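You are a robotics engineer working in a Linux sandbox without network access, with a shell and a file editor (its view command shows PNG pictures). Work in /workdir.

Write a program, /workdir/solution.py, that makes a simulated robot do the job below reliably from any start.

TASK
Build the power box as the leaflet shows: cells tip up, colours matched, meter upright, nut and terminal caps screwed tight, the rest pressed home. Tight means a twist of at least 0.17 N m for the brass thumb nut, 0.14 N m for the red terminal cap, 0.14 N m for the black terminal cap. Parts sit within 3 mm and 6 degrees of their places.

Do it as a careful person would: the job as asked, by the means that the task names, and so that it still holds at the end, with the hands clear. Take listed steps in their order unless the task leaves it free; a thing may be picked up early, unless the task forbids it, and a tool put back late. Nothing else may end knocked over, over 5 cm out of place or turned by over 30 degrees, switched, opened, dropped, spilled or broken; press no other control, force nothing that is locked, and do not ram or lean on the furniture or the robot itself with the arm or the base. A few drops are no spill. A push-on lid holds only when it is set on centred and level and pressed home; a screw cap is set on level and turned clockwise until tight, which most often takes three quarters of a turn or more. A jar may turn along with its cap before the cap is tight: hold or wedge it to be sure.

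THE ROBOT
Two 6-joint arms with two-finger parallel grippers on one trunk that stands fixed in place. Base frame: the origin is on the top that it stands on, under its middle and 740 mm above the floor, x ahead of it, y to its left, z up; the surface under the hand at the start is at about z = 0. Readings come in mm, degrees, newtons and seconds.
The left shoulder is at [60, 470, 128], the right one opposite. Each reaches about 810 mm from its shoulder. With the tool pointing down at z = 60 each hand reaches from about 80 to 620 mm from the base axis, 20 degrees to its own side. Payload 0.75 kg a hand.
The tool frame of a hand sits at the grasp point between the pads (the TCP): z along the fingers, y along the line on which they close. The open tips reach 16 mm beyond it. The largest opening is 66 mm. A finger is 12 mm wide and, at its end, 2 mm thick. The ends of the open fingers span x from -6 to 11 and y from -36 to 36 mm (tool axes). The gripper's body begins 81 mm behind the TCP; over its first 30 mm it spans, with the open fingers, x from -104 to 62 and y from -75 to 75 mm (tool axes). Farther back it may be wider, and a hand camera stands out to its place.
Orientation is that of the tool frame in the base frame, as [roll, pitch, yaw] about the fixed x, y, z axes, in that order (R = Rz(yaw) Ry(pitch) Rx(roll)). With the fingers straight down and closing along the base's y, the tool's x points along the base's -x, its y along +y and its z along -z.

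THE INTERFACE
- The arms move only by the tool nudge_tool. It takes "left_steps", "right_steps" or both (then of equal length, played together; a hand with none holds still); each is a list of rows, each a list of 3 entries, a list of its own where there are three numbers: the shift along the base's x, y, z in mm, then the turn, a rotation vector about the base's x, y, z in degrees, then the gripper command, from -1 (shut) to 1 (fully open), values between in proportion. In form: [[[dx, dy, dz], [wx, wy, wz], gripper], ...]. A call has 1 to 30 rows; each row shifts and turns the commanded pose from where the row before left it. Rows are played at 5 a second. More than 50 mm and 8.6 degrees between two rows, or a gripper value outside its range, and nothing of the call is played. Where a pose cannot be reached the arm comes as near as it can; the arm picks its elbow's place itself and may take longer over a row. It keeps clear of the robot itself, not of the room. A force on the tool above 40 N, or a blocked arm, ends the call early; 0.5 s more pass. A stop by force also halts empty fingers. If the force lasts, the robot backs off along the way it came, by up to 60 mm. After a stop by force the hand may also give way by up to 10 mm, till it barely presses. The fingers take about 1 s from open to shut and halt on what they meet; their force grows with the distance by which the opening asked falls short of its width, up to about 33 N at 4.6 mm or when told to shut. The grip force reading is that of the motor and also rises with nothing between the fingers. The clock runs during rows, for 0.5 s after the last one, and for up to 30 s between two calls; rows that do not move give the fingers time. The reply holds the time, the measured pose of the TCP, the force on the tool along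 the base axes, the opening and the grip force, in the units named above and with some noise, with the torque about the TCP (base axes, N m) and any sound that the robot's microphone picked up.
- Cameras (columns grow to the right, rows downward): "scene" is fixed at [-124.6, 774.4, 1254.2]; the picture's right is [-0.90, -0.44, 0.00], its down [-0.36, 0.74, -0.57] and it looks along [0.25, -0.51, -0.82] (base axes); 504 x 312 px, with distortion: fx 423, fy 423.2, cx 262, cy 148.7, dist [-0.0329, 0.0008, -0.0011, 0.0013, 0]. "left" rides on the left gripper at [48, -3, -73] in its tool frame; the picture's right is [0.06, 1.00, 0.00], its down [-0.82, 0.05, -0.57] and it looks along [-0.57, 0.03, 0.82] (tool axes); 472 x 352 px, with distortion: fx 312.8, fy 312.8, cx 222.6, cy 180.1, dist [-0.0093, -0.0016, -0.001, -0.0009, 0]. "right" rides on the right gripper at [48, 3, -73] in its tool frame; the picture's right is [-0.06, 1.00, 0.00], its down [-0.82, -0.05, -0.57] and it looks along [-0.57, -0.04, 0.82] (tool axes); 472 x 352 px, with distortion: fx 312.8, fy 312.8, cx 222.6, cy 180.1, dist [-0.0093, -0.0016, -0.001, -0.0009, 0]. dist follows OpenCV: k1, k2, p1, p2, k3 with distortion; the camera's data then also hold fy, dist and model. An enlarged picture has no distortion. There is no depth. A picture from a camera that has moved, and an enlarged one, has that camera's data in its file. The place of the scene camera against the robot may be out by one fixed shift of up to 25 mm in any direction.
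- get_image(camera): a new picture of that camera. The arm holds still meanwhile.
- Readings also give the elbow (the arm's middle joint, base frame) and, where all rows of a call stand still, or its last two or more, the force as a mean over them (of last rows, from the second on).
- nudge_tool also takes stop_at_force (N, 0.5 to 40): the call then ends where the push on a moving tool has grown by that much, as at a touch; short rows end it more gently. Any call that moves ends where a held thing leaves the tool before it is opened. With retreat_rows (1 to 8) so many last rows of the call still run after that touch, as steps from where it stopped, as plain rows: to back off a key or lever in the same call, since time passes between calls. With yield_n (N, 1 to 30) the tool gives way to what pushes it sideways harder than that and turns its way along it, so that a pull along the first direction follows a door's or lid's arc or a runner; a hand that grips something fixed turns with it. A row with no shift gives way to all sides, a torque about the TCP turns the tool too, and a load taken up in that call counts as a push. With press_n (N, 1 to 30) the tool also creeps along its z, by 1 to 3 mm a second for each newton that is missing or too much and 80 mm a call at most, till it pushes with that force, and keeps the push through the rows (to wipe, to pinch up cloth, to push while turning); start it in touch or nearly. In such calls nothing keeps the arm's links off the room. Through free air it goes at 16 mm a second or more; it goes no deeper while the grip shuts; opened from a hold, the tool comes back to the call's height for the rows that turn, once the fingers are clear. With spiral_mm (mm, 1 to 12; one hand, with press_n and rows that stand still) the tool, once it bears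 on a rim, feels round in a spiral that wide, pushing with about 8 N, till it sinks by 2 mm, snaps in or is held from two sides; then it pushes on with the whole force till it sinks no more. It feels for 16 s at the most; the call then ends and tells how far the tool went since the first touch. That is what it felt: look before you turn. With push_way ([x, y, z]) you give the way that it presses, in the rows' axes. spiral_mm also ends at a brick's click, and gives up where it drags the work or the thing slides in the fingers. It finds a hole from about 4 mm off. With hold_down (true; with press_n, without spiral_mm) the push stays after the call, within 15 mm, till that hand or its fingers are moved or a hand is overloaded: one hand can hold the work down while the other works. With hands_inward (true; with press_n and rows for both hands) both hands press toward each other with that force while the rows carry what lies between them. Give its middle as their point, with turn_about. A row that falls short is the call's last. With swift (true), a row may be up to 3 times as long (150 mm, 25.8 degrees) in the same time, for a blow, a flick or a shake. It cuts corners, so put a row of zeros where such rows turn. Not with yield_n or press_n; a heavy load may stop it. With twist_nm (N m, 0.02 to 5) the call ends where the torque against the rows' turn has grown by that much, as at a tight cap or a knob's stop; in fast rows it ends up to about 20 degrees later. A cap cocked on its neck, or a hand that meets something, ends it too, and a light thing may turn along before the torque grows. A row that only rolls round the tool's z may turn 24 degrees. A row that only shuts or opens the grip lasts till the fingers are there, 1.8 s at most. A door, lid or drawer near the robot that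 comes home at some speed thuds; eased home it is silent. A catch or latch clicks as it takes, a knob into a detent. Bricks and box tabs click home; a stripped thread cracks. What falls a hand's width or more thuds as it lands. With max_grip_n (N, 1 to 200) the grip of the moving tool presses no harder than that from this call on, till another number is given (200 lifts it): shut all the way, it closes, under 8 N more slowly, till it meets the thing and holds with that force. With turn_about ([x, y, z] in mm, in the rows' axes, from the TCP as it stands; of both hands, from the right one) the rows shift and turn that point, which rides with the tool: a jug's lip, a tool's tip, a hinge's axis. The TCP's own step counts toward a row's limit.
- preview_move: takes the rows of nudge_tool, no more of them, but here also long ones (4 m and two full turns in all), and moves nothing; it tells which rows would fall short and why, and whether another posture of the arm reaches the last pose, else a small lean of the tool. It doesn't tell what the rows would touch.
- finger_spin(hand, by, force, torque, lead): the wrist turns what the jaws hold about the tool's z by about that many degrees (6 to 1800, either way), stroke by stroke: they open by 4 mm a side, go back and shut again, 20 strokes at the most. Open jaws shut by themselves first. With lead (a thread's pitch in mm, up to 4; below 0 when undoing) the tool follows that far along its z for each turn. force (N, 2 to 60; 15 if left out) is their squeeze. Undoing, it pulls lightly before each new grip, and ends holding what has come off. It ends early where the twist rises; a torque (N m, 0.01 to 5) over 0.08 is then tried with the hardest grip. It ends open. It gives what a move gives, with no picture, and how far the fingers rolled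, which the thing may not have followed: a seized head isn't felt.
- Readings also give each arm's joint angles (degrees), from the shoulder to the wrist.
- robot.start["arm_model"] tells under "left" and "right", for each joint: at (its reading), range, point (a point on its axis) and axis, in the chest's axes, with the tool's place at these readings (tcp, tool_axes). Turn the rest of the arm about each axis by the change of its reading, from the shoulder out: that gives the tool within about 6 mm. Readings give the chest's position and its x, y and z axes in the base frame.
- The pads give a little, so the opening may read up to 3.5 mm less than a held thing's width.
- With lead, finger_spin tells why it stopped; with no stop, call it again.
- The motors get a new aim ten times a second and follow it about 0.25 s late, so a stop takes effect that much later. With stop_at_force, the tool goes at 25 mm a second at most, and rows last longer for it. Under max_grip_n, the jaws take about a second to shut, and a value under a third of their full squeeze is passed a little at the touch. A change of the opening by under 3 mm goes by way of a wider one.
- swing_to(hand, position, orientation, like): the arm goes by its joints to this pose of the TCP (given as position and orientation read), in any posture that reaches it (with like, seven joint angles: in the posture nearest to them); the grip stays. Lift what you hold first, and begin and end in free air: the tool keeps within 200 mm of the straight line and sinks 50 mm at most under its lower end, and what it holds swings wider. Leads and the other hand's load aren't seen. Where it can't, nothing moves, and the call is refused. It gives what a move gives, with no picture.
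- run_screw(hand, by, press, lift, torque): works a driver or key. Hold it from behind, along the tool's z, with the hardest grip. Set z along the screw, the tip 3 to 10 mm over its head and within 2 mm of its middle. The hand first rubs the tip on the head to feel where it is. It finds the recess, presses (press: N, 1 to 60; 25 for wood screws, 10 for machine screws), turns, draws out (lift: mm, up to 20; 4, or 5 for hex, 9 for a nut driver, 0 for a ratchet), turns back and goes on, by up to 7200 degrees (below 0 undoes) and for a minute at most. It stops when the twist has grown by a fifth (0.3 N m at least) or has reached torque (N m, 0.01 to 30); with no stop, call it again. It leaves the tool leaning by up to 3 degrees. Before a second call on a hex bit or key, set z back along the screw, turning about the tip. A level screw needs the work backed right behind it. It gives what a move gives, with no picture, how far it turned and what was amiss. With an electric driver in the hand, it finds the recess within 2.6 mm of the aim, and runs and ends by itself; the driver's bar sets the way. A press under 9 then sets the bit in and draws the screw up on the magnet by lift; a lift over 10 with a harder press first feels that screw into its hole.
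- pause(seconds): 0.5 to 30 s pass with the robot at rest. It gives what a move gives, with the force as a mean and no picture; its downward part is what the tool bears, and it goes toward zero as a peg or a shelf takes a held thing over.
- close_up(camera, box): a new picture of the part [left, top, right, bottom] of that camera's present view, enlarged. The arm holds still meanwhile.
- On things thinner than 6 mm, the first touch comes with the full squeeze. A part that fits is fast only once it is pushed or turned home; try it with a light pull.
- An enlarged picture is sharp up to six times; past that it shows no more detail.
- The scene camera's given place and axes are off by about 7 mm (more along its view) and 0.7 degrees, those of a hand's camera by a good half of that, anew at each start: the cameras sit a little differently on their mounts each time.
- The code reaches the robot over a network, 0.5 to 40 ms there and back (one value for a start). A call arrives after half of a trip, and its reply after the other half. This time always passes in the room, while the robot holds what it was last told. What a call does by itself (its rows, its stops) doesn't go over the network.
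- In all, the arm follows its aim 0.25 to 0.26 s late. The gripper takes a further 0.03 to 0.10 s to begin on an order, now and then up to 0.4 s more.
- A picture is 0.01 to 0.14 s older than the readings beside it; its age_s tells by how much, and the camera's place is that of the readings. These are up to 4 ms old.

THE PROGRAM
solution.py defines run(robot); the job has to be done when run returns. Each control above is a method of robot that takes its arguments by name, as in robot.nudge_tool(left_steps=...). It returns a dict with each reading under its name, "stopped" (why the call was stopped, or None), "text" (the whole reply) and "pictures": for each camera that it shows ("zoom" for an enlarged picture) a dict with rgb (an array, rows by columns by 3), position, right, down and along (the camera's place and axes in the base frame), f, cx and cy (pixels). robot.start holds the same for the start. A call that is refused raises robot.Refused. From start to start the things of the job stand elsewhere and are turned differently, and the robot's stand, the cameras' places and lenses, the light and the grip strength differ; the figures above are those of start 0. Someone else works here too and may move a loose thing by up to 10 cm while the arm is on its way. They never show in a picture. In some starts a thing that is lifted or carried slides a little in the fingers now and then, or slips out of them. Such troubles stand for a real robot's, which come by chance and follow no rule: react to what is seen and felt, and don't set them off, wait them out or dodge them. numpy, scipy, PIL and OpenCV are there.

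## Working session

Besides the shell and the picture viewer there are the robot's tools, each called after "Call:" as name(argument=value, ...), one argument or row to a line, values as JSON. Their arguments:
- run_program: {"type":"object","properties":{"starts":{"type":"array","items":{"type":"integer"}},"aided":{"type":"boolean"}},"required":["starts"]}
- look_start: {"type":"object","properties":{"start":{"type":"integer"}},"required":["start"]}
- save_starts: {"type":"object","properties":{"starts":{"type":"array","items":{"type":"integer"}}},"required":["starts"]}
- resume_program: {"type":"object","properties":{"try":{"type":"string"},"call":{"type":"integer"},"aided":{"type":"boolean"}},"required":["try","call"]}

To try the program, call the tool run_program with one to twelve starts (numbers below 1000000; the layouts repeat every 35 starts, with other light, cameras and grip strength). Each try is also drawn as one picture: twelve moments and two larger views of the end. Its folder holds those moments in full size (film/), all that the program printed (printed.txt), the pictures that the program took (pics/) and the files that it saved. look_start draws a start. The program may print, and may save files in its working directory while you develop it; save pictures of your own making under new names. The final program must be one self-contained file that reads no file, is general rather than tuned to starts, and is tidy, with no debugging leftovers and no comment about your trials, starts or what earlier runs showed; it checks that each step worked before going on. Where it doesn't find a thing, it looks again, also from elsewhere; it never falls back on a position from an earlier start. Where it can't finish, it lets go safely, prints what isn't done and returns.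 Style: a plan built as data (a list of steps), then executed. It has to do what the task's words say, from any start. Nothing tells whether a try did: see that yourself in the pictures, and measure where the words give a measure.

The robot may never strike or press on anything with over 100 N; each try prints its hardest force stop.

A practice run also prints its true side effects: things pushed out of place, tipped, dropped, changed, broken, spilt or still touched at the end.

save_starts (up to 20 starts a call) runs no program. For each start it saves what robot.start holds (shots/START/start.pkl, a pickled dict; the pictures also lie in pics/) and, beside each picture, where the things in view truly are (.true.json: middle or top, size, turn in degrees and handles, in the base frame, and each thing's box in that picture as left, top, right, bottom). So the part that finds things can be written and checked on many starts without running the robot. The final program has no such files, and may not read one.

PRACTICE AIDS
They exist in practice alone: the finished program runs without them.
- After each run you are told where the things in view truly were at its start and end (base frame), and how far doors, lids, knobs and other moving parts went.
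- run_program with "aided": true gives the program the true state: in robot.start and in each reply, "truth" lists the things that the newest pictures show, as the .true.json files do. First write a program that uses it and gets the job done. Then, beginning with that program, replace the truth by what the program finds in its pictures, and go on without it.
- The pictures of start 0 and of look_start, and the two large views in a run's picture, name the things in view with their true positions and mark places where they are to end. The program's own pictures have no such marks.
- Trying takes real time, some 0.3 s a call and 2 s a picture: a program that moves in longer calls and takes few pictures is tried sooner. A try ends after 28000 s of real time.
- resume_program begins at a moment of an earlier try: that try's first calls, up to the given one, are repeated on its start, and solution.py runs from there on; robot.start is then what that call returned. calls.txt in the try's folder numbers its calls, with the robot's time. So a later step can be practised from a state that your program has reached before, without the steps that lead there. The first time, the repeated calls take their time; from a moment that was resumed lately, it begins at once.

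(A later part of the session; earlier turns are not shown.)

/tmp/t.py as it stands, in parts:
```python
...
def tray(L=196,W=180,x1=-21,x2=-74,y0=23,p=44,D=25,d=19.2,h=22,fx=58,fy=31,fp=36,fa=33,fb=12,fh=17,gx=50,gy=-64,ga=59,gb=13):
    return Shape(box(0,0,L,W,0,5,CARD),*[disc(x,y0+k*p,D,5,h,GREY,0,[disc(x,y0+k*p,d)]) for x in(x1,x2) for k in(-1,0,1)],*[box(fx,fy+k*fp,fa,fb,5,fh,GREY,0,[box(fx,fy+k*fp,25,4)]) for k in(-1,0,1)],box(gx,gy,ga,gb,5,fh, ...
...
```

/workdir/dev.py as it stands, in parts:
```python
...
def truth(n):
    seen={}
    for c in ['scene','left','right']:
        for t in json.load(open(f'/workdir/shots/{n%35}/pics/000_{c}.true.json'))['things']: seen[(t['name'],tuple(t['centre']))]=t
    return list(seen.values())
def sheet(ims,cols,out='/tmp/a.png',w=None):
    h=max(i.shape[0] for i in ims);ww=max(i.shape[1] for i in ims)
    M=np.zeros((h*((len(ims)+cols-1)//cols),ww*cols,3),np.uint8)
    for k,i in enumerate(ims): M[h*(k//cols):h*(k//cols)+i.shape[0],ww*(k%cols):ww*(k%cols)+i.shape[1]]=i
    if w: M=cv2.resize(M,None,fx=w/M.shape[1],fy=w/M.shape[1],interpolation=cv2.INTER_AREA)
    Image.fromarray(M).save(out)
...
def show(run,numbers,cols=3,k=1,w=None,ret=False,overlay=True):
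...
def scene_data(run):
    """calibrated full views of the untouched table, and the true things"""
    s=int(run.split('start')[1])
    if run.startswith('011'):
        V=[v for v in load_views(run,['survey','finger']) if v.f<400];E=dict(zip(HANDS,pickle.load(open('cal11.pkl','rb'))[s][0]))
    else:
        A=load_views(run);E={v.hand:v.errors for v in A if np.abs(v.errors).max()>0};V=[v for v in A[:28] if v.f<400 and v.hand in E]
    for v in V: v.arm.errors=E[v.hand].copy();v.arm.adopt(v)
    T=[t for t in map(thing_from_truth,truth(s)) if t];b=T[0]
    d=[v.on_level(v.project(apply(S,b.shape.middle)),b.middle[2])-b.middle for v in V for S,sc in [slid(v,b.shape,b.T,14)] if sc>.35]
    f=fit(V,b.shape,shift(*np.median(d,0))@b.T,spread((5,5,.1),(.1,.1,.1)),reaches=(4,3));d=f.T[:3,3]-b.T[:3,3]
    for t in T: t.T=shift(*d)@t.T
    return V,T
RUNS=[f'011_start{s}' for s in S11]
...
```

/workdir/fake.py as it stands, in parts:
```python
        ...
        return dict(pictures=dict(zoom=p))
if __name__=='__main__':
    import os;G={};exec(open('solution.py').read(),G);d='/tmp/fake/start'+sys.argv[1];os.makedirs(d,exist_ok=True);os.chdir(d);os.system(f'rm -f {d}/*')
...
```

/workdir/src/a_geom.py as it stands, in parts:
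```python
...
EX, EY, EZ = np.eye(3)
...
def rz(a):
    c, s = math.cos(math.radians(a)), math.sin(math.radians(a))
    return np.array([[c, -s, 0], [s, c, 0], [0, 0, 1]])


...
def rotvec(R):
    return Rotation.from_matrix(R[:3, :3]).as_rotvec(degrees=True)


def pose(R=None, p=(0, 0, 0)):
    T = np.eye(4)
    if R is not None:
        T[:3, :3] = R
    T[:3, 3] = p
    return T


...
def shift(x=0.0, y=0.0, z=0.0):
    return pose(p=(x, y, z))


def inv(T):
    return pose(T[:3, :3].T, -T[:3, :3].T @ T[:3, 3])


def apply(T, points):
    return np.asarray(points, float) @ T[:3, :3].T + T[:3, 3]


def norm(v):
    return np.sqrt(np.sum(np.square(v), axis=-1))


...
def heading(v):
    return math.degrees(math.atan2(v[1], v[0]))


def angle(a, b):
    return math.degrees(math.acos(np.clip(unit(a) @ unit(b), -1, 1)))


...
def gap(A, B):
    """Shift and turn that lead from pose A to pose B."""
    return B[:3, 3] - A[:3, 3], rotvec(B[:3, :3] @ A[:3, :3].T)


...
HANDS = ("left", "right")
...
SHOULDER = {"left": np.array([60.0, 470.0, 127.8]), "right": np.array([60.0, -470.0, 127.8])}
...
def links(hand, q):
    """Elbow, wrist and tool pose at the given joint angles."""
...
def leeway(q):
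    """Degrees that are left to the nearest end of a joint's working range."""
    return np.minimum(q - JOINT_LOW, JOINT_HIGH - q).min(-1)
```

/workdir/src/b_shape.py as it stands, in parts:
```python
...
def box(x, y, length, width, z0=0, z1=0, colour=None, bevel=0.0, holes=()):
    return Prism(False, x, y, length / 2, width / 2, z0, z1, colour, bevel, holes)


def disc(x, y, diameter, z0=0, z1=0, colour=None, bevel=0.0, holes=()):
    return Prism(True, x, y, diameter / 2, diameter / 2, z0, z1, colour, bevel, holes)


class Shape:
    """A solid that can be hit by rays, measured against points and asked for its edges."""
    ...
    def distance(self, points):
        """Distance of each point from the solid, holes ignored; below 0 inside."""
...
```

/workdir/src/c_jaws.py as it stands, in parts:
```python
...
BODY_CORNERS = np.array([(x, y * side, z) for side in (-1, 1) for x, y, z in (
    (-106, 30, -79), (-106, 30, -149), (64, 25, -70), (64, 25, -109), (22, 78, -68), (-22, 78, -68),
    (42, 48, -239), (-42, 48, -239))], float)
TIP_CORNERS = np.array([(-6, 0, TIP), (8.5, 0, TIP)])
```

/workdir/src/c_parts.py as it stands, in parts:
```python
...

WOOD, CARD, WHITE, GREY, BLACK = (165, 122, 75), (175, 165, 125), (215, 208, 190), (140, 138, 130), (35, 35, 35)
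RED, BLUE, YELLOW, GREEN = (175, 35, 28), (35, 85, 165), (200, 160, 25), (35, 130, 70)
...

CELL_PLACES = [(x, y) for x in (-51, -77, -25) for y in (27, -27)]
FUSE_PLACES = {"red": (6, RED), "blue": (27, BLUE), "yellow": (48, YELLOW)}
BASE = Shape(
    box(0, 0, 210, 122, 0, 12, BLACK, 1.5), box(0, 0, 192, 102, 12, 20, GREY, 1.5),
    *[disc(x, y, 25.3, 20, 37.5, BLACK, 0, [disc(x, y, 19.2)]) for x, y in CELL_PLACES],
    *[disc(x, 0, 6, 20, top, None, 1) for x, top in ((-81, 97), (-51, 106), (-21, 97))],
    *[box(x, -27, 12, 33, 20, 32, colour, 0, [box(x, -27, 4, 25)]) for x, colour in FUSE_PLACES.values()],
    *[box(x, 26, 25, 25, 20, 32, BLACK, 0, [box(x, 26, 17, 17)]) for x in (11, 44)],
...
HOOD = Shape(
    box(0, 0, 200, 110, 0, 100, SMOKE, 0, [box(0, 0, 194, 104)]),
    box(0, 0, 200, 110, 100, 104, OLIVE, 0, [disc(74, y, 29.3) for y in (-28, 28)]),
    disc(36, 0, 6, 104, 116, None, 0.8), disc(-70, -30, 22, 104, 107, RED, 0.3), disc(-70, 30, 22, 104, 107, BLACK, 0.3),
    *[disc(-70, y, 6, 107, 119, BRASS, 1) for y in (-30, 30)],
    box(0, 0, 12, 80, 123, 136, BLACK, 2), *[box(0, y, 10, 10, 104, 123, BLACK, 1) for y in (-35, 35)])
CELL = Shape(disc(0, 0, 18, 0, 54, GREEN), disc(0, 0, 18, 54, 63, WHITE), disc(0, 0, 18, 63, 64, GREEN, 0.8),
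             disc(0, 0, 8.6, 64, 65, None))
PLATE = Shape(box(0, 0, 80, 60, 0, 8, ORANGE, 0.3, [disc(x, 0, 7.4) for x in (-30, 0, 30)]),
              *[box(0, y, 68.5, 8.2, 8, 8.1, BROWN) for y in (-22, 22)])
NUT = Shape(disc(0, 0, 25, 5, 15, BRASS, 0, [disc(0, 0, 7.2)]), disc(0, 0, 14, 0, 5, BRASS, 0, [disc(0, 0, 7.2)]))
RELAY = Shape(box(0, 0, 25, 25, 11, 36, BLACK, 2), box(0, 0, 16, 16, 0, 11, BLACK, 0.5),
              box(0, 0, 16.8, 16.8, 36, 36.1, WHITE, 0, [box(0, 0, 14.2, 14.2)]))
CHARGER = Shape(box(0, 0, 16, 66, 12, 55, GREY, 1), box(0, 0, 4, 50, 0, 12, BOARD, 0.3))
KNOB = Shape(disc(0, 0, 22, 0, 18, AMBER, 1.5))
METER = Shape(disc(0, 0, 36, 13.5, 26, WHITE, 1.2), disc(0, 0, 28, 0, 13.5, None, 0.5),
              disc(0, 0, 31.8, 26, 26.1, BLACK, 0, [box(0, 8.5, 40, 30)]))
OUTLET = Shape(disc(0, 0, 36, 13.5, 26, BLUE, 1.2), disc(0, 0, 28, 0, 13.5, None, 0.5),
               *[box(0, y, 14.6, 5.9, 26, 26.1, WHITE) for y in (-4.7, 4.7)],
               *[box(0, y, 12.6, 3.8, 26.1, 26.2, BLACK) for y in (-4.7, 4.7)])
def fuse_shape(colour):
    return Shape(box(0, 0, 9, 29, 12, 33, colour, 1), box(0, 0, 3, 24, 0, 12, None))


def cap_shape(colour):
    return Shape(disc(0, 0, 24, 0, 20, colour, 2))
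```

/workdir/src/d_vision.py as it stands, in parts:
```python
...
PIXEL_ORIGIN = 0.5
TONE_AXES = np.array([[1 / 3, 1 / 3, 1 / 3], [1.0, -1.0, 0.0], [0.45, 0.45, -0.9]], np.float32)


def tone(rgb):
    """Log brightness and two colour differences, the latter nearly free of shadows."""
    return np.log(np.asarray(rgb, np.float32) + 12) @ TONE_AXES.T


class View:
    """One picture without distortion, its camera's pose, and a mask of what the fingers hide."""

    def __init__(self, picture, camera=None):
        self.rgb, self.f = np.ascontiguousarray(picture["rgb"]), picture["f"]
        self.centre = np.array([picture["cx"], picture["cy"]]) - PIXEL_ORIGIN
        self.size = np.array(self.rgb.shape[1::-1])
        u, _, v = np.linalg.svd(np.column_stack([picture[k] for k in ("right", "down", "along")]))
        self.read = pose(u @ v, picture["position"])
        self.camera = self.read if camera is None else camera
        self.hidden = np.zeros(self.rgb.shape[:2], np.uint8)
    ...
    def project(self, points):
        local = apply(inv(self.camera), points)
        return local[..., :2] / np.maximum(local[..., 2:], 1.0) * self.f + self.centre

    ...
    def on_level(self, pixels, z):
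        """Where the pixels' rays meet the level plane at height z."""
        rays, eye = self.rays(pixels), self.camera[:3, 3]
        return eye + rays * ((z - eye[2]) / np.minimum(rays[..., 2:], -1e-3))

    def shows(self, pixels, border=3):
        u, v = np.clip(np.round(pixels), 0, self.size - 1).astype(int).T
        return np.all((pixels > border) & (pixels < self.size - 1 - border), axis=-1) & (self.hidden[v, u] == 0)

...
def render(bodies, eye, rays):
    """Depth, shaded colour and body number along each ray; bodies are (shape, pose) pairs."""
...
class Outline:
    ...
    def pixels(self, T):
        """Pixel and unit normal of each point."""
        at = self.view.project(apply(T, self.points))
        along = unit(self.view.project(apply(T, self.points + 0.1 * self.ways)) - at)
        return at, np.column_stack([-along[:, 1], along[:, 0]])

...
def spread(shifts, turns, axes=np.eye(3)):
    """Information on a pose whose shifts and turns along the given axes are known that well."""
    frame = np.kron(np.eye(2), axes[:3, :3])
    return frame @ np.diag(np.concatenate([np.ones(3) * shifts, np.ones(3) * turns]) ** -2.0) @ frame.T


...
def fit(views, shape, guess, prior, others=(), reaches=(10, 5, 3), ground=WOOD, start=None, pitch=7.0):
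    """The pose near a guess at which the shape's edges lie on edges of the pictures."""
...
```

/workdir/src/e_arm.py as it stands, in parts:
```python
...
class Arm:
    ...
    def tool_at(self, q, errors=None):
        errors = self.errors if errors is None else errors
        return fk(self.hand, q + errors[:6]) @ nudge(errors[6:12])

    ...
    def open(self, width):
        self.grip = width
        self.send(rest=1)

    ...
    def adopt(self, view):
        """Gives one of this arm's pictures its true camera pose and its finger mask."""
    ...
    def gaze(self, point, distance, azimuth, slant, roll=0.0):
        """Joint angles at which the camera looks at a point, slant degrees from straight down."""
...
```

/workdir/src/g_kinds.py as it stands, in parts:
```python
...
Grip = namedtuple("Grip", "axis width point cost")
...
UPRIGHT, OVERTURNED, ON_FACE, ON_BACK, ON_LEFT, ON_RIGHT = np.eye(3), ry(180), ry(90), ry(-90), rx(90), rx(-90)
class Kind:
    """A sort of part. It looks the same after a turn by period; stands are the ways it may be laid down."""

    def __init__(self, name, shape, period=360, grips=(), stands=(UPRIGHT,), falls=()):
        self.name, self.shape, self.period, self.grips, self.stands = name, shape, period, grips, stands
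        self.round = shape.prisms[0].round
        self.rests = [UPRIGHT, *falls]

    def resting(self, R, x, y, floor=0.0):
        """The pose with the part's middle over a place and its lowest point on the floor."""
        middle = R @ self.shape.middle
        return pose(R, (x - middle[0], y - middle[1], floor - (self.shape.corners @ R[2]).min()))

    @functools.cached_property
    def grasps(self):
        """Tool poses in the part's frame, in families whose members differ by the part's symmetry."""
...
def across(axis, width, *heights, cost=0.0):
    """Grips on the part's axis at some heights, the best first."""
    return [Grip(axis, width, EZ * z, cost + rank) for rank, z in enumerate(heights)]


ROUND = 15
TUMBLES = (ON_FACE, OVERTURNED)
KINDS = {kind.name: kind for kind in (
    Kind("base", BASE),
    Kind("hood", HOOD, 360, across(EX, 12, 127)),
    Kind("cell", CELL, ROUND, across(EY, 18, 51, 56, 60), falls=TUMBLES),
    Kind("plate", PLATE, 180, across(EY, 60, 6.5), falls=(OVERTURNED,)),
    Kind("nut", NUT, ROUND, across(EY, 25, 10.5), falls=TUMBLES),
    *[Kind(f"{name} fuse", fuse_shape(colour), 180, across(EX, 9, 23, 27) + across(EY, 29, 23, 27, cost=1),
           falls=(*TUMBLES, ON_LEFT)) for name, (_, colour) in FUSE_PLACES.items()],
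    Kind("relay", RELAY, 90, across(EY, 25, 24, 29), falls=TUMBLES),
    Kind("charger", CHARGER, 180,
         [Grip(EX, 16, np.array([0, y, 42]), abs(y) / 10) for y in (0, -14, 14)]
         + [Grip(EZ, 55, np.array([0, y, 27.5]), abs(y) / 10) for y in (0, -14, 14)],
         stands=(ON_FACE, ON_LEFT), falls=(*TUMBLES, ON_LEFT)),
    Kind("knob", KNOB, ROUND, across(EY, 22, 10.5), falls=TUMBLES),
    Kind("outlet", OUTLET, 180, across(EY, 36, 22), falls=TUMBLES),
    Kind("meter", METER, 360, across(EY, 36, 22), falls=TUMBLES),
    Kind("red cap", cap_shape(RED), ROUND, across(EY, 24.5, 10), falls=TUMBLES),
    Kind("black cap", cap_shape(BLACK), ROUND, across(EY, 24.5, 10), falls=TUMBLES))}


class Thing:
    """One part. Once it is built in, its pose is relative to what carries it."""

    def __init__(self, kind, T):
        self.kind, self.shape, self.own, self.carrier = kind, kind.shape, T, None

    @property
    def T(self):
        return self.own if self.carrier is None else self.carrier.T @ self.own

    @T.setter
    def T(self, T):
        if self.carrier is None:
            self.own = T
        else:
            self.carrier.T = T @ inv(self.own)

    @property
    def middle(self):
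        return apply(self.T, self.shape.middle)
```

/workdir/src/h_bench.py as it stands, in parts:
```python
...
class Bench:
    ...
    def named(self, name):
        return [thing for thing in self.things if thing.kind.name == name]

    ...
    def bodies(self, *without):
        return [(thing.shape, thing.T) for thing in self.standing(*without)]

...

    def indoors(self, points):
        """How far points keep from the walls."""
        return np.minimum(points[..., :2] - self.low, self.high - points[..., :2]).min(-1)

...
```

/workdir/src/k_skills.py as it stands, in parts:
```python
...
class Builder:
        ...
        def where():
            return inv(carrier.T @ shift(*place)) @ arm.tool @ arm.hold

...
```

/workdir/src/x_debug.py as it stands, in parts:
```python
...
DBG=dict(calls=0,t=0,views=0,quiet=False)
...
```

```bash
cd /workdir && python3 - <<'E'
p='/workdir/src/c_parts.py';s=open(p).read()
a=s.index('WOOD, CARD');b=s.index('CELL_PLACES =')
s=s[:a]+'''WOOD, CARD, WHITE, GREY, BLACK = (165, 132, 92), (175, 165, 130), (220, 215, 200), (150, 147, 140), (38, 37, 35)
RED, BLUE, YELLOW, GREEN, OLIVE = (175, 42, 36), (45, 88, 175), (200, 165, 32), (40, 130, 75), (74, 85, 50)
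ORANGE, COPPER, BRASS, SMOKE = (210, 108, 42), (130, 68, 32), (130, 98, 20), (105, 98, 78)

'''+s[b:]
s=s.replace('BROWN','COPPER').replace('AMBER','ORANGE').replace('BOARD','GREEN')
s=s.replace('''CELL = Shape(''','''TRAY = Shape(
    box(0, 0, 194, 184, 0, 5, CARD),
    *[disc(x, y, 25.3, 5, 22.5, GREY, 0, [disc(x, y, 20)]) for x in (-23, -73) for y in (-20, 25, 70)],
    *[box(56, y, 33, 12.5, 5, 17, GREY, 0, [box(56, y, 25, 4)]) for y in (-4.5, 32.5, 69.5)],
    box(48.5, -64, 59, 13.5, 5, 17, GREY, 0, [box(48.5, -64, 51, 5)]))
CELL = Shape(''')
s=s.replace('''RELAY = Shape(''','''WIDER_NUT = Shape(disc(0, 0, 30, 0, 20, BRASS, 0, [disc(0, 0, 8)]))
RELAY = Shape(''')
open(p,'w').write(s)
p='/workdir/src/d_vision.py';s=open(p).read()
s=s.replace('''

class View:''','''

def paint(rgb):
    """Sorts white balanced colours by paint, as places in PAINTS."""
    light, red, warm = np.moveaxis(tone(rgb), -1, 0)
    rules = [warm < -0.1, (red > 0.36) & (warm < 1.08 * red), (warm > 0.6) & (warm > 2.3 * red) & (red > 0), red > 0.4,
             (red < -0.13) & (warm > 0.5 * red + 0.08), (light < 3.65) | (light + 2 * warm < 4.6) & (warm < 0.3),
             (warm - 4 * red > 0.2) & (red < 0.03) & (warm > 0.18), warm < 0.17, (red < 0.125) | (warm < 0.26), light > 0]
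    return np.select(rules, range(len(PAINTS)), UNSEEN).astype(np.uint8)


class View:''',1).replace('''np.float32)


def tone''','''np.float32)
PAINTS = [BLUE, RED, YELLOW, ORANGE, GREEN, BLACK, OLIVE, WHITE, CARD, WOOD]
UNSEEN = len(PAINTS)


def tone''',1)
open(p,'w').write(s)
p='/workdir/src/g_kinds.py';s=open(p).read()
s=s.replace('''    """A sort of part. It looks the same after a turn by period; stands are the ways it may be laid down."""

    def __init__(self, name, shape, period=360, grips=(), stands=(UPRIGHT,), falls=()):
        self.name, self.shape, self.period, self.grips, self.stands = name, shape, period, grips, stands
        self.round = shape.prisms[0].round
        self.rests = [UPRIGHT, *falls]
''','''    """A sort of part. Patches of the colours in marks give it away, and it looks the same after a turn by period.
    It may be laid down as in stands, and be found upright or as in falls."""

    def __init__(self, name, shape, marks, period=360, grips=(), stands=(UPRIGHT,), falls=(), floors=(0,)):
        self.name, self.shape, self.marks, self.period, self.grips = name, shape, marks, period, grips
        self.stands, self.rests, self.floors = stands, [UPRIGHT, *falls], floors
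        self.round = shape.prisms[0].round
''')
a=s.index('ROUND = 15');b=s.index('class Thing')
s=s[:a]+'''ROUND = 15
NEUTRAL = (BLACK, WHITE)
KINDS = {kind.name: kind for kind in (
    Kind("base", BASE, []),
    Kind("tray", TRAY, [(CARD,)]),
    Kind("hood", HOOD, [(OLIVE,)], 360, across(EX, 12, 127)),
    Kind("cell", CELL, [(GREEN, OLIVE)], ROUND, across(EY, 18, 51, 56, 60), falls=[ON_FACE]),
    Kind("plate", PLATE, [(ORANGE,)], 180, across(EY, 60, 6.5), floors=(10, 0)),
    Kind("nut", NUT, [(YELLOW,)], ROUND, across(EY, 25, 10.5), falls=[ON_FACE, OVERTURNED]),
    Kind("wider nut", WIDER_NUT, [(YELLOW,)], ROUND),
    *[Kind(f"{name} fuse", fuse_shape(colour), [(colour,)], 180, across(EX, 9, 23, 27) + across(EY, 29, 23, 27, cost=1),
           falls=[ON_FACE, ON_LEFT, OVERTURNED]) for name, (_, colour) in FUSE_PLACES.items()],
    Kind("relay", RELAY, [NEUTRAL], 90, across(EY, 25, 24, 29), falls=[ON_FACE, OVERTURNED]),
    Kind("charger", CHARGER, [(GREEN, OLIVE), NEUTRAL], 180,
         [Grip(EX, 16, np.array([0, y, 42]), abs(y) / 10) for y in (0, -14, 14)]
         + [Grip(EZ, 55, np.array([0, y, 27.5]), abs(y) / 10) for y in (0, -14, 14)],
         stands=(ON_FACE, ON_LEFT), falls=[ON_FACE, ON_LEFT, OVERTURNED]),
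    Kind("knob", KNOB, [(ORANGE,)], ROUND, across(EY, 22, 10.5), falls=[ON_FACE]),
    Kind("outlet", OUTLET, [(BLUE,)], 180, across(EY, 36, 21), falls=[ON_FACE, OVERTURNED]),
    Kind("meter", METER, [NEUTRAL], 360, across(EY, 36, 21), falls=[ON_FACE, OVERTURNED]),
    Kind("red cap", cap_shape(RED), [(RED,)], ROUND, across(EY, 24, 10), falls=[ON_FACE]),
    Kind("black cap", cap_shape(BLACK), [NEUTRAL], ROUND, across(EY, 24, 10), falls=[ON_FACE]))}


'''+s[b:]
open(p,'w').write(s)
E
cat > src/j_find.py <<'E'
# ---------------------------------------------------------------- finding things in pictures

def among(*colours):
    """A table that tells of each paint whether it is one of these."""
    return np.isin(np.arange(UNSEEN + 1), [PAINTS.index(colour) for colour in colours])


def paint_credits():
    """By paint expected (last row: just outside a thing) and paint seen: the credit won and the credit at stake."""
    won, stake = np.eye(UNSEEN + 2, UNSEEN + 1), np.ones((UNSEEN + 2, UNSEEN + 1))
    for expected, seen, credit in ((GREEN, OLIVE, 0.9), (BLACK, WHITE, 0.6), (WHITE, BLACK, 0.4), (WHITE, CARD, 0.5),
                                   (RED, ORANGE, 0.3), (ORANGE, RED, 0.3), (ORANGE, YELLOW, 0.3), (YELLOW, ORANGE, 0.4),
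                                   (BLUE, BLACK, 0.6), (GREEN, BLACK, 0.4), (OLIVE, BLACK, 0.4), (CARD, WOOD, 0.3)):
        won[PAINTS.index(expected), PAINTS.index(seen)] = credit
    stake[:PAINTS.index(BLACK), PAINTS.index(WHITE)] = 0.3  # glints and lettering
    stake[-1] = 0.8 * ~GROUND
    won[UNSEEN] = stake[UNSEEN] = stake[:, UNSEEN] = 0
    return won, stake


GROUND = among(WOOD, CARD)
CREDIT, STAKE = paint_credits()
Match = namedtuple("Match", "T score share")
Find = namedtuple("Find", "score kind T")


def white_balance(views):
    """The gains that give the table top, which fills most of the views, its own colour."""
    rgb = np.concatenate([view.smooth[::5, ::5][view.hidden[::5, ::5] == 0] for view in views])
    light, hue = tone(rgb)[:, 0], tone(rgb)[:, 1:]
    wood = (hue > [0.12, 0.26]).all(1) & (light > 4)
    for width in (0.12, 0.07):
        wood = (norm(hue - np.median(hue[wood], 0)) < width) & (light > 4)
    return WOOD / np.median(rgb[wood & (light >= np.percentile(light[wood], 40))], 0)


def square(centre, half, stride=1.0):
    steps = np.arange(-half, half + 1) * stride
    return np.dstack(np.meshgrid(steps, steps)) + centre


def grown(mask, pixels):
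    return cv2.dilate(mask.astype(np.uint8), cv2.getStructuringElement(cv2.MORPH_ELLIPSE, (2 * pixels + 1,) * 2)) > 0


class Chart:
    """A view sorted by paint, from which the things that are known get struck."""

    def __init__(self, view):
        self.view, self.eye = view, view.camera[:3, 3]
        self.paints = np.where(view.hidden, UNSEEN, paint(view.smooth * view.arm.gains)).astype(np.uint8)

    def at(self, pixels):
        return cv2.remap(self.paints, pixels.astype(np.float32), None, cv2.INTER_NEAREST, borderValue=UNSEEN)

    def strike(self, shape, T, above=-99.0):
        corners = self.view.project(apply(T, shape.corners))
        (left, top), (right, bottom) = np.clip([corners.min(0) - 9, corners.max(0) + 9], 0, self.view.size).astype(int)
        if left < right and top < bottom:
            rays = self.view.rays(np.dstack(np.meshgrid(range(left, right), range(top, bottom))))
            depth = render([(shape, T)], self.eye, rays.reshape(-1, 3))[0].reshape(rays.shape[:2])
            covered = np.isfinite(depth) & (self.eye[2] + depth * rays[..., 2] > above)
            self.paints[top:bottom, left:right][grown(covered, int(1.5 + 2 * self.view.scale(T[:3, 3])))] = UNSEEN

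    def patches(self, colours):
        """Middle pixel and area in square mm of each patch of these colours."""
        mask = cv2.erode(among(*colours)[self.paints].astype(np.uint8), np.ones((2, 2)))
        bridge = int(1 + 3 * self.view.scale(self.view.on_level(self.view.centre, 20)))
        v, u = np.nonzero(mask)
        owner = cv2.connectedComponents(grown(mask, bridge).astype(np.uint8))[1][v, u] - 1
        counts = np.bincount(owner)
        middles = np.column_stack([np.bincount(owner, u), np.bincount(owner, v)]) / counts[:, None] - 0.5
        return [(pixel, count / self.view.scale(self.view.on_level(pixel, 20)) ** 2) for pixel, count in zip(middles, counts)]

    def match(self, shape, T, reach, patch=None):
        """Slides a body by up to reach mm to where its paints agree best, after laying its marks on a patch.
        Gives the pose, the agreement from 0 to 1, and the share of the body that is in view."""
        view, middle = self.view, apply(T, shape.middle)
        scale, centre = view.scale(middle), view.project(middle)
        stride = max(1.0, shape.radius * scale / 17)
        half, slack = int(1.2 * shape.radius * scale / stride) + 3, int(reach * scale / stride) + 1
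        if not np.all(np.abs(centre - view.size / 2) < view.size / 2 + half * stride / 2):
            return Match(T, 0.0, 0.0)
        grid = square(centre, half, stride)
        depth, colour, _ = render([(shape, T)], self.eye, view.rays(grid.reshape(-1, 2)))
        inside, expected = np.isfinite(depth).reshape(grid.shape[:2]), paint(colour).reshape(grid.shape[:2])
        expected[grown(inside, 3) & ~grown(inside, 1)] = UNSEEN + 1
        marked = among(*patch[0])[np.minimum(expected, UNSEEN)] if patch else inside
        if not marked.any():
            return Match(T, 0.0, 0.0)
        centre = centre + patch[1] - grid[marked].mean(0) if patch else centre
        counted = expected != UNSEEN
        seen = np.lib.stride_tricks.sliding_window_view(self.at(square(centre, half + slack, stride)), inside.shape)
        pairs = expected[counted].astype(np.intp) * (UNSEEN + 1) + seen[:, :, counted]
        scores = CREDIT.take(pairs).sum(-1) / (STAKE.take(pairs).sum(-1) + 0.1 * inside.sum())
        row, column = np.unravel_index(scores.argmax(), scores.shape)
        place = view.on_level(centre + (np.array([column, row]) - slack) * stride, middle[2])
        return Match(shift(*(place - middle)) @ T, 1.1 * scores.max(), np.mean(seen[row, column][inside] != UNSEEN))


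def confirm(charts, kind, T, others=(), reach=5.0):
    """How well colours and edges in the best charts agree with a part near a pose, and the pose refined."""
    matches = [(chart, chart.match(kind.shape, T, reach)) for chart in charts]
    matches = sorted(((m.share ** 2 * chart.view.scale(T[:3, 3]), chart.view, m) for chart, m in matches if m.share > 0.3),
                     key=lambda entry: -entry[0])[:5]
    if not matches:
        return Find(0.0, kind, T)
    weights, views, matches = zip(*matches)
    colours = np.average([m.score for m in matches], weights=weights) * min(1, 0.6 + 0.3 * sum(m.share for m in matches))
    T = pose(T[:3, :3], np.average([m.T[:3, 3] for m in matches], 0, weights))
    if colours < 0.35:
        return Find(colours / 2, kind, T)
    found = fit(views[:3], kind.shape, T, spread((reach, reach, 1), (1, 1, 10)), others, reaches=(int(reach), 3), pitch=4)
    DBG["parts"] = colours, found.score  #DBG
    return Find((colours + found.score) / 2, kind, found.T)


def guesses(chart, kind, patch, floor):
    """The few poses of a part that best explain a patch of colour, the best first."""
    matches = []
    for (number, R), height in itertools.product(enumerate(kind.rests), kind.floors):
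        step = 10 if kind.shape.radius > 40 else 15 if kind.shape.radius > 30 or R is UPRIGHT else 22.5
        for yaw in np.arange(0, kind.period if abs(R[2, 2]) > 0.5 else 360, step):
            level = apply(kind.resting(R, 0, 0, height), kind.shape.middle)[2]
            place = chart.view.on_level(patch[1], level)
            T = kind.resting(rz(yaw) @ R, *place[:2], height + floor(place))
            matches.append(((number, height, yaw // 180), chart.match(kind.shape, T, kind.shape.radius / 5, patch)))
    matches.sort(key=lambda entry: entry[1].score)
    best = sorted(dict(matches).values(), key=lambda m: -m.score)
    return [m for m in best[:3] if m.score > max(0.4, best[0].score - 0.2)]


def find_parts(bench, charts, kinds, without=()):
    """What the charts show of these kinds beyond what has been struck from them, the surest first."""
    finds, tried = [], []
    seeds = [(norm(pixel - chart.view.centre), chart, (colours, pixel), area) for chart in charts
             for colours in {colours for kind in kinds for colours in kind.marks} for pixel, area in chart.patches(colours)]
    for _, chart, (colours, pixel), area in sorted(seeds, key=lambda seed: seed[0]):
        place = chart.view.on_level(pixel, 20)
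        fitting = [k for k in kinds if colours in k.marks and 0.05 < area / k.shape.radius ** 2 < 3.5]
        around = chart.at(square(pixel, 6, (20 + area ** 0.5) * chart.view.scale(place) / 6))
        if (not fitting or around[6, 6] == UNSEEN or GROUND[around].sum() < 0.25 * np.sum(around != UNSEEN)
                or min(norm(place - shoulder) for shoulder in SHOULDER.values()) > 850
                or sum(c == colours and norm(p - place) < 15 for c, p in tried) >= 2):
            continue
        tried.append((colours, place))
        options = [(m, kind) for kind in fitting for m in guesses(chart, kind, (colours, pixel), bench.floor)]
        options = sorted(options, key=lambda option: -option[0].score)[:4]
        others = bench.bodies(*without)
        found = [confirm(charts, kind, m.T, others, max(5.0, kind.shape.radius / 10)) for m, kind in options]
        best = max(found, key=lambda find: find.score, default=Find(0, None, None))
        if best.score > 0.3:
            finds.append(best)
        if best.score > 0.62:
            for other in charts:
                other.strike(best.kind.shape, best.T, 6 if best.kind.shape is TRAY else -99)
    kept = []
    for find in sorted(finds, key=lambda find: -find.score):
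        if not any(clash(find, other) for other in kept):
            kept.append(find)
    return kept


def clash(a, b):
    """Whether two finds claim the same place."""
    return any(p.kind.shape.distance(apply(inv(p.T) @ q.T, q.kind.shape.middle[None]))[0] < 4 for p, q in ((a, b), (b, a)))


E
python3 - <<'E'
p='/workdir/src/h_bench.py';s=open(p).read()
s=s.replace('''    def indoors(self''','''    def floor(self, place):
        """The height of the table or the tray at a place."""
        return 5.0 * any(TRAY.distance(apply(inv(tray.T), [[*place[:2], 2]]))[0] < 0 for tray in self.named("tray"))

    def indoors(self''')
open(p,'w').write(s)
p='/workdir/dev.py';s=open(p).read()
s=s.replace("""    T=[t for t in map(thing_from_truth,truth(s)) if t];b=T[0]
""","""    for h in HANDS:
        W=[v for v in V if v.hand==h];g=W and white_balance(W)
        for v in W: v.arm.gains=g
    T=[t for t in map(thing_from_truth,truth(s)) if t];b=T[0]
""")
open(p,'w').write(s)
E
cat > det.py <<'E'
from dev import *
def report(finds,T):
    out=[];left=list(T)
    for f in finds:
        m=apply(f.T,f.kind.shape.middle);t=min(T,key=lambda t:norm(t.middle-m));d=norm(t.middle-m)
        if d<14 and t.kind is f.kind:
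            if t in left: left.remove(t)
            a=angle(t.T[:3,2],f.T[:3,2]) if f.kind.period==15 else min(norm(rotvec(inv(t.T)@f.T@pose(rz(k)))) for k in range(0,360,f.kind.period))
            out.append('%s %.2f'%(f.kind.name,f.score)+(' !!d%.0f a%.0f'%(d,a) if d>5 or a>10 else ''))
        else: out.append('%s %.2f @%d,%d%s%s'%(f.kind.name.upper(),f.score,*m[:2],' lying' if f.T[2,2]<.9 else '',' !!is '+t.kind.name if d<14 else ''))
    return '; '.join(out)+''.join(' !!MISSED %s %d,%d'%(t.kind.name,*t.middle[:2]) for t in left if t.kind.name!='base')
def detect(run):
    V,T=scene_data(run);t0=time.time()
    bench=Bench([]);bench.things=[T[0]];charts=[Chart(v) for v in V];F=[]
    for c in charts: c.strike(BASE,T[0].T)
    for names in (['hood'],['tray'],[n for n in KINDS if n not in('base','hood','tray')]):
        f=find_parts(bench,charts,[KINDS[n] for n in names]);F+=f
        bench.things+=[Thing(x.kind,x.T) for x in f[:1]]
    print(run,'%.0fs'%(time.time()-t0),report(F,T),flush=True)
    return V,T,F,charts,bench
if __name__=='__main__':
    for run in sys.argv[1:]: detect(run)
E
./py det.py 011_start2 011_start29
```

```text
011_start2 19s hood 0.61; TRAY 0.70 @369,237; TRAY 0.70 @369,237; TRAY 0.70 @369,237; TRAY 0.70 @369,237; TRAY 0.70 @369,237; TRAY 0.65 @369,237; red fuse 0.77 !!d2 a172; meter 0.76; KNOB 0.75 @347,-435; RED CAP 0.73 @440,-68 lying; cell 0.70; CELL 0.69 @232,275; OUTLET 0.69 @130,-282; cell 0.66; cell 0.65; cell 0.65; cell 0.64; yellow fuse 0.64; blue fuse 0.64 !!d4 a90; YELLOW FUSE 0.63 @456,565 lying; BLACK CAP 0.59 @199,-235; YELLOW FUSE 0.59 @455,505 lying; plate 0.58; charger 0.56; nut 0.56; RELAY 0.55 @29,376 lying; METER 0.53 @269,479; BLACK CAP 0.51 @183,-96 lying !!is relay; YELLOW FUSE 0.50 @360,543; METER 0.49 @461,427;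 BLACK CAP 0.47 @140,90 !!is relay; METER 0.46 @437,424; CHARGER 0.45 @759,-305 lying; RELAY 0.44 @369,479 lying; CHARGER 0.38 @661,171; METER 0.37 @376,149 lying; CELL 0.34 @378,-297 lying; CHARGER 0.33 @592,-191 lying; CHARGER 0.33 @583,-139 lying; METER 0.32 @414,316; METER 0.32 @381,-332 lying; CHARGER 0.32 @586,-156 lying; METER 0.31 @629,496 lying; METER 0.30 @335,-285 lying !!MISSED relay 184,-94 !!MISSED relay 147,92
011_start29 24s hood 0.54; TRAY 0.69 @334,176; TRAY 0.69 @334,175; TRAY 0.69 @334,175; TRAY 0.69 @334,175; TRAY 0.68 @334,175; TRAY 0.67 @334,175; TRAY 0.41 @324,171; TRAY 0.31 @386,892; RED CAP 0.86 @393,-133; KNOB 0.84 @408,-196; METER 0.75 @70,-261; cell 0.70; blue fuse 0.67; OUTLET 0.66 @205,-342; plate 0.65; cell 0.65; yellow fuse 0.65; cell 0.65; cell 0.64; cell 0.62; BLACK CAP 0.62 @272,-335; BLACK CAP 0.61 @515,289 !!is relay; RED FUSE 0.60 @452,864; YELLOW FUSE 0.59 @456,524 lying; relay 0.56; cell 0.56; red fuse 0.56; YELLOW FUSE 0.56 @458,457 lying; METER 0.53 @252,436; METER 0.53 @536,-128 lying; RELAY 0.51 @31,382 lying; METER 0.50 @437,378; BLUE FUSE 0.50 @-63,-157; RELAY 0.49 @90,-375 lying; RELAY 0.49 @387,724 lying; METER 0.48 @461,373; METER 0.47 @354,434; RELAY 0.47 @309,209 lying; METER 0.45 @257,529; BLUE FUSE 0.44 @381,833; CHARGER 0.43 @653,216; charger 0.43 !!d2 a11; CHARGER 0.41 @590,-149 lying; BLACK CAP 0.40 @261,217 lying; nut 0.38 !!d3 a180; METER 0.37 @320,761 lying; RELAY 0.37 @306,233 lying; METER 0.36 @533,-92; RELAY 0.36 @15,-23 lying; BLUE FUSE 0.35 @-68,-187 lying; YELLOW FUSE 0.35 @371,519 lying; CHARGER 0.34 @410,120; METER 0.34 @252,262 lying; METER 0.33 @348,513 lying; YELLOW FUSE 0.33 @748,477 lying; CHARGER 0.32 @21,25; BLACK CAP 0.30 @357,607 lying !!MISSED relay 509,290
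```

```bash
cd /workdir && cat >> src/j_find.py <<'E'
def spot_base(chart):
    """The base, told by its row of red, blue and yellow sockets; None where it does not show."""
    reds, blues, yellows = ([chart.view.on_level(pixel, 34) for pixel, area in chart.patches([colour]) if 60 < area < 1800]
                            for colour in (RED, BLUE, YELLOW))
    matches = [chart.match(BASE, pose(rz(heading(yellow - red) + turn), blue) @ shift(-27, 27, -34), 10)
               for red, blue, yellow in itertools.product(reds, blues, yellows)
               if 28 < norm(yellow - red) < 58 and norm((red + yellow) / 2 - blue) < 10 for turn in range(-20, 21, 5)]
    best = max((m for m in matches if m.score > 0.6 and m.share > 0.4), key=lambda m: m.score, default=None)
    return best and best.T


E
cat > /tmp/t.py <<'E'
from dev import *
for run in RUNS:
    V,T=scene_data(run);out=[]
    for v in V:
        vis=v.shows(v.project(apply(T[0].T,[[6,-27,32],[48,-27,32]]))).all()
        rel=inv(v.camera)@T[0].T
        v.arm.errors*=0;v.arm.adopt(v);v.arm.gains=white_balance([v])
        b=spot_base(Chart(v))
        out.append(('-' if not vis else 'MISS') if b is None else '%.0f/%.0f'%(norm(v.project(b[:3,3])-v.project((v.camera@rel)[:3,3])),gap(b,v.camera@rel)[1][2]))
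    print(run,*out)
E
./py /tmp/t.py
```

```text
011_start0 - - 2/5 9/0 7/-4 - 1/-1 3/1 5/0 3/4
011_start1 - 2/2 3/1 1/-0 2/-1 - 2/2 3/-5 8/-1 3/2
011_start2 - 1/-7 3/-0 4/-0 3/1 - 3/-3 1/-2 MISS 2/-1
011_start3 - 2/0 2/-0 1/-4 1/1 - 1/1 2/-1 4/-4 1/-4
011_start4 - - - 1/2 - - 2/-3 1/-2 1/-0 0/-1
011_start7 - - - 1/0 - - 1/-1 1/1 2/-2 2/-2
011_start10 - 1/3 - 1/2 3/-2 - - 0/-0 - 2/-2
011_start14 - - 0/5 MISS 3/-5 - 1/2 1/1 MISS MISS
011_start20 - 1/-1 - 3/-1 - - 2/1 - 5/4 -
011_start27 - 4/-6 - 9/-5 3/-5 - 4/-1 - - 2/-2
011_start29 - - - 4/-1 2/-1 - 2/0 1/0 3/6 1/-0
011_start30 - - 3/-2 2/-1 1/-3 - 1/-0 1/-1 1/-5 1/3
```

```bash
cd /workdir && cat > /tmp/t.py <<'E'
from dev import *
V,T=scene_data('011_start2');vs={v.hand:v for v in V if v.opening>60}
g=np.dstack(np.meshgrid(np.arange(700,-120,-5.),np.arange(750,-850,-5.),indexing='ij'));G=np.c_[g.reshape(-1,2),np.full(g.size//2,15)]
cnt=np.zeros(len(G))
for h,v in vs.items():
    a=v.arm;a.errors*=0;s=a.side
    for x,y,d,az,sl in((230,250,470,180,0),(170,20,450,150,0),(450,120,470,170,0),(450,450,470,205,0),(230,560,470,230,-12)):
        v.q=a.gaze(np.array([x,y*s,0.]),d,180+(az-180)*s,sl);a.adopt(v);P=apply(a.tool_at(v.q),np.r_[BODY_CORNERS,TIP_CORNERS])
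        if s<0: print(v.q.round(),leeway(v.q).round(),P.min(0).round(),P.max(0).round(),np.hypot(*P[:,:2].T).min().round(),links(h,v.q)[0].round())
        cnt+=np.all([v.shows(v.project(G+o)) for o in ([15,15,0],[-15,15,0],[15,-15,0],[-15,-15,0])],0)
im=np.array([(0,0,0),(200,0,0),(200,200,0),(0,200,0),(0,200,200)],np.uint8)[np.minimum(cnt,4).astype(int).reshape(g.shape[:2])].copy()
for s in range(35):
    for t in truth(s): cv2.circle(im,(int((750-t['centre'][1])/5),int((700-t['centre'][0])/5)),0,(255,255,255))
sheet([cv2.resize(im,None,fx=3,fy=3,interpolation=0)],1)
E
./py /tmp/t.py
```

```text
[  74.  -23.   89.  -34.  100. -116.] 21.0 [  62. -342.  366.] [ 250. -186.  603.] 225.0 [  43. -529.  427.]
[  87.    9.   59.  -29.   91. -129.] 27.0 [   7. -157.  346.] [203.  28. 583.] 74.0 [  66. -365.  415.]
[  48.   24.   31.  -21.   95. -149.] -1.0 [ 279. -220.  366.] [473. -60. 603.] 302.0 [ 179. -337.  376.]
[  11.   -9.   77.  -20.   83. -147.] 21.0 [ 272. -526.  366.] [ 469. -348.  603.] 468.0 [  71. -468.  433.]
[ 77. -50. 111. -56. 135. -90.] -14.0 [   3. -534.  352.] [ 208. -324.  569.] 333.0 [  16. -655.  367.]
```

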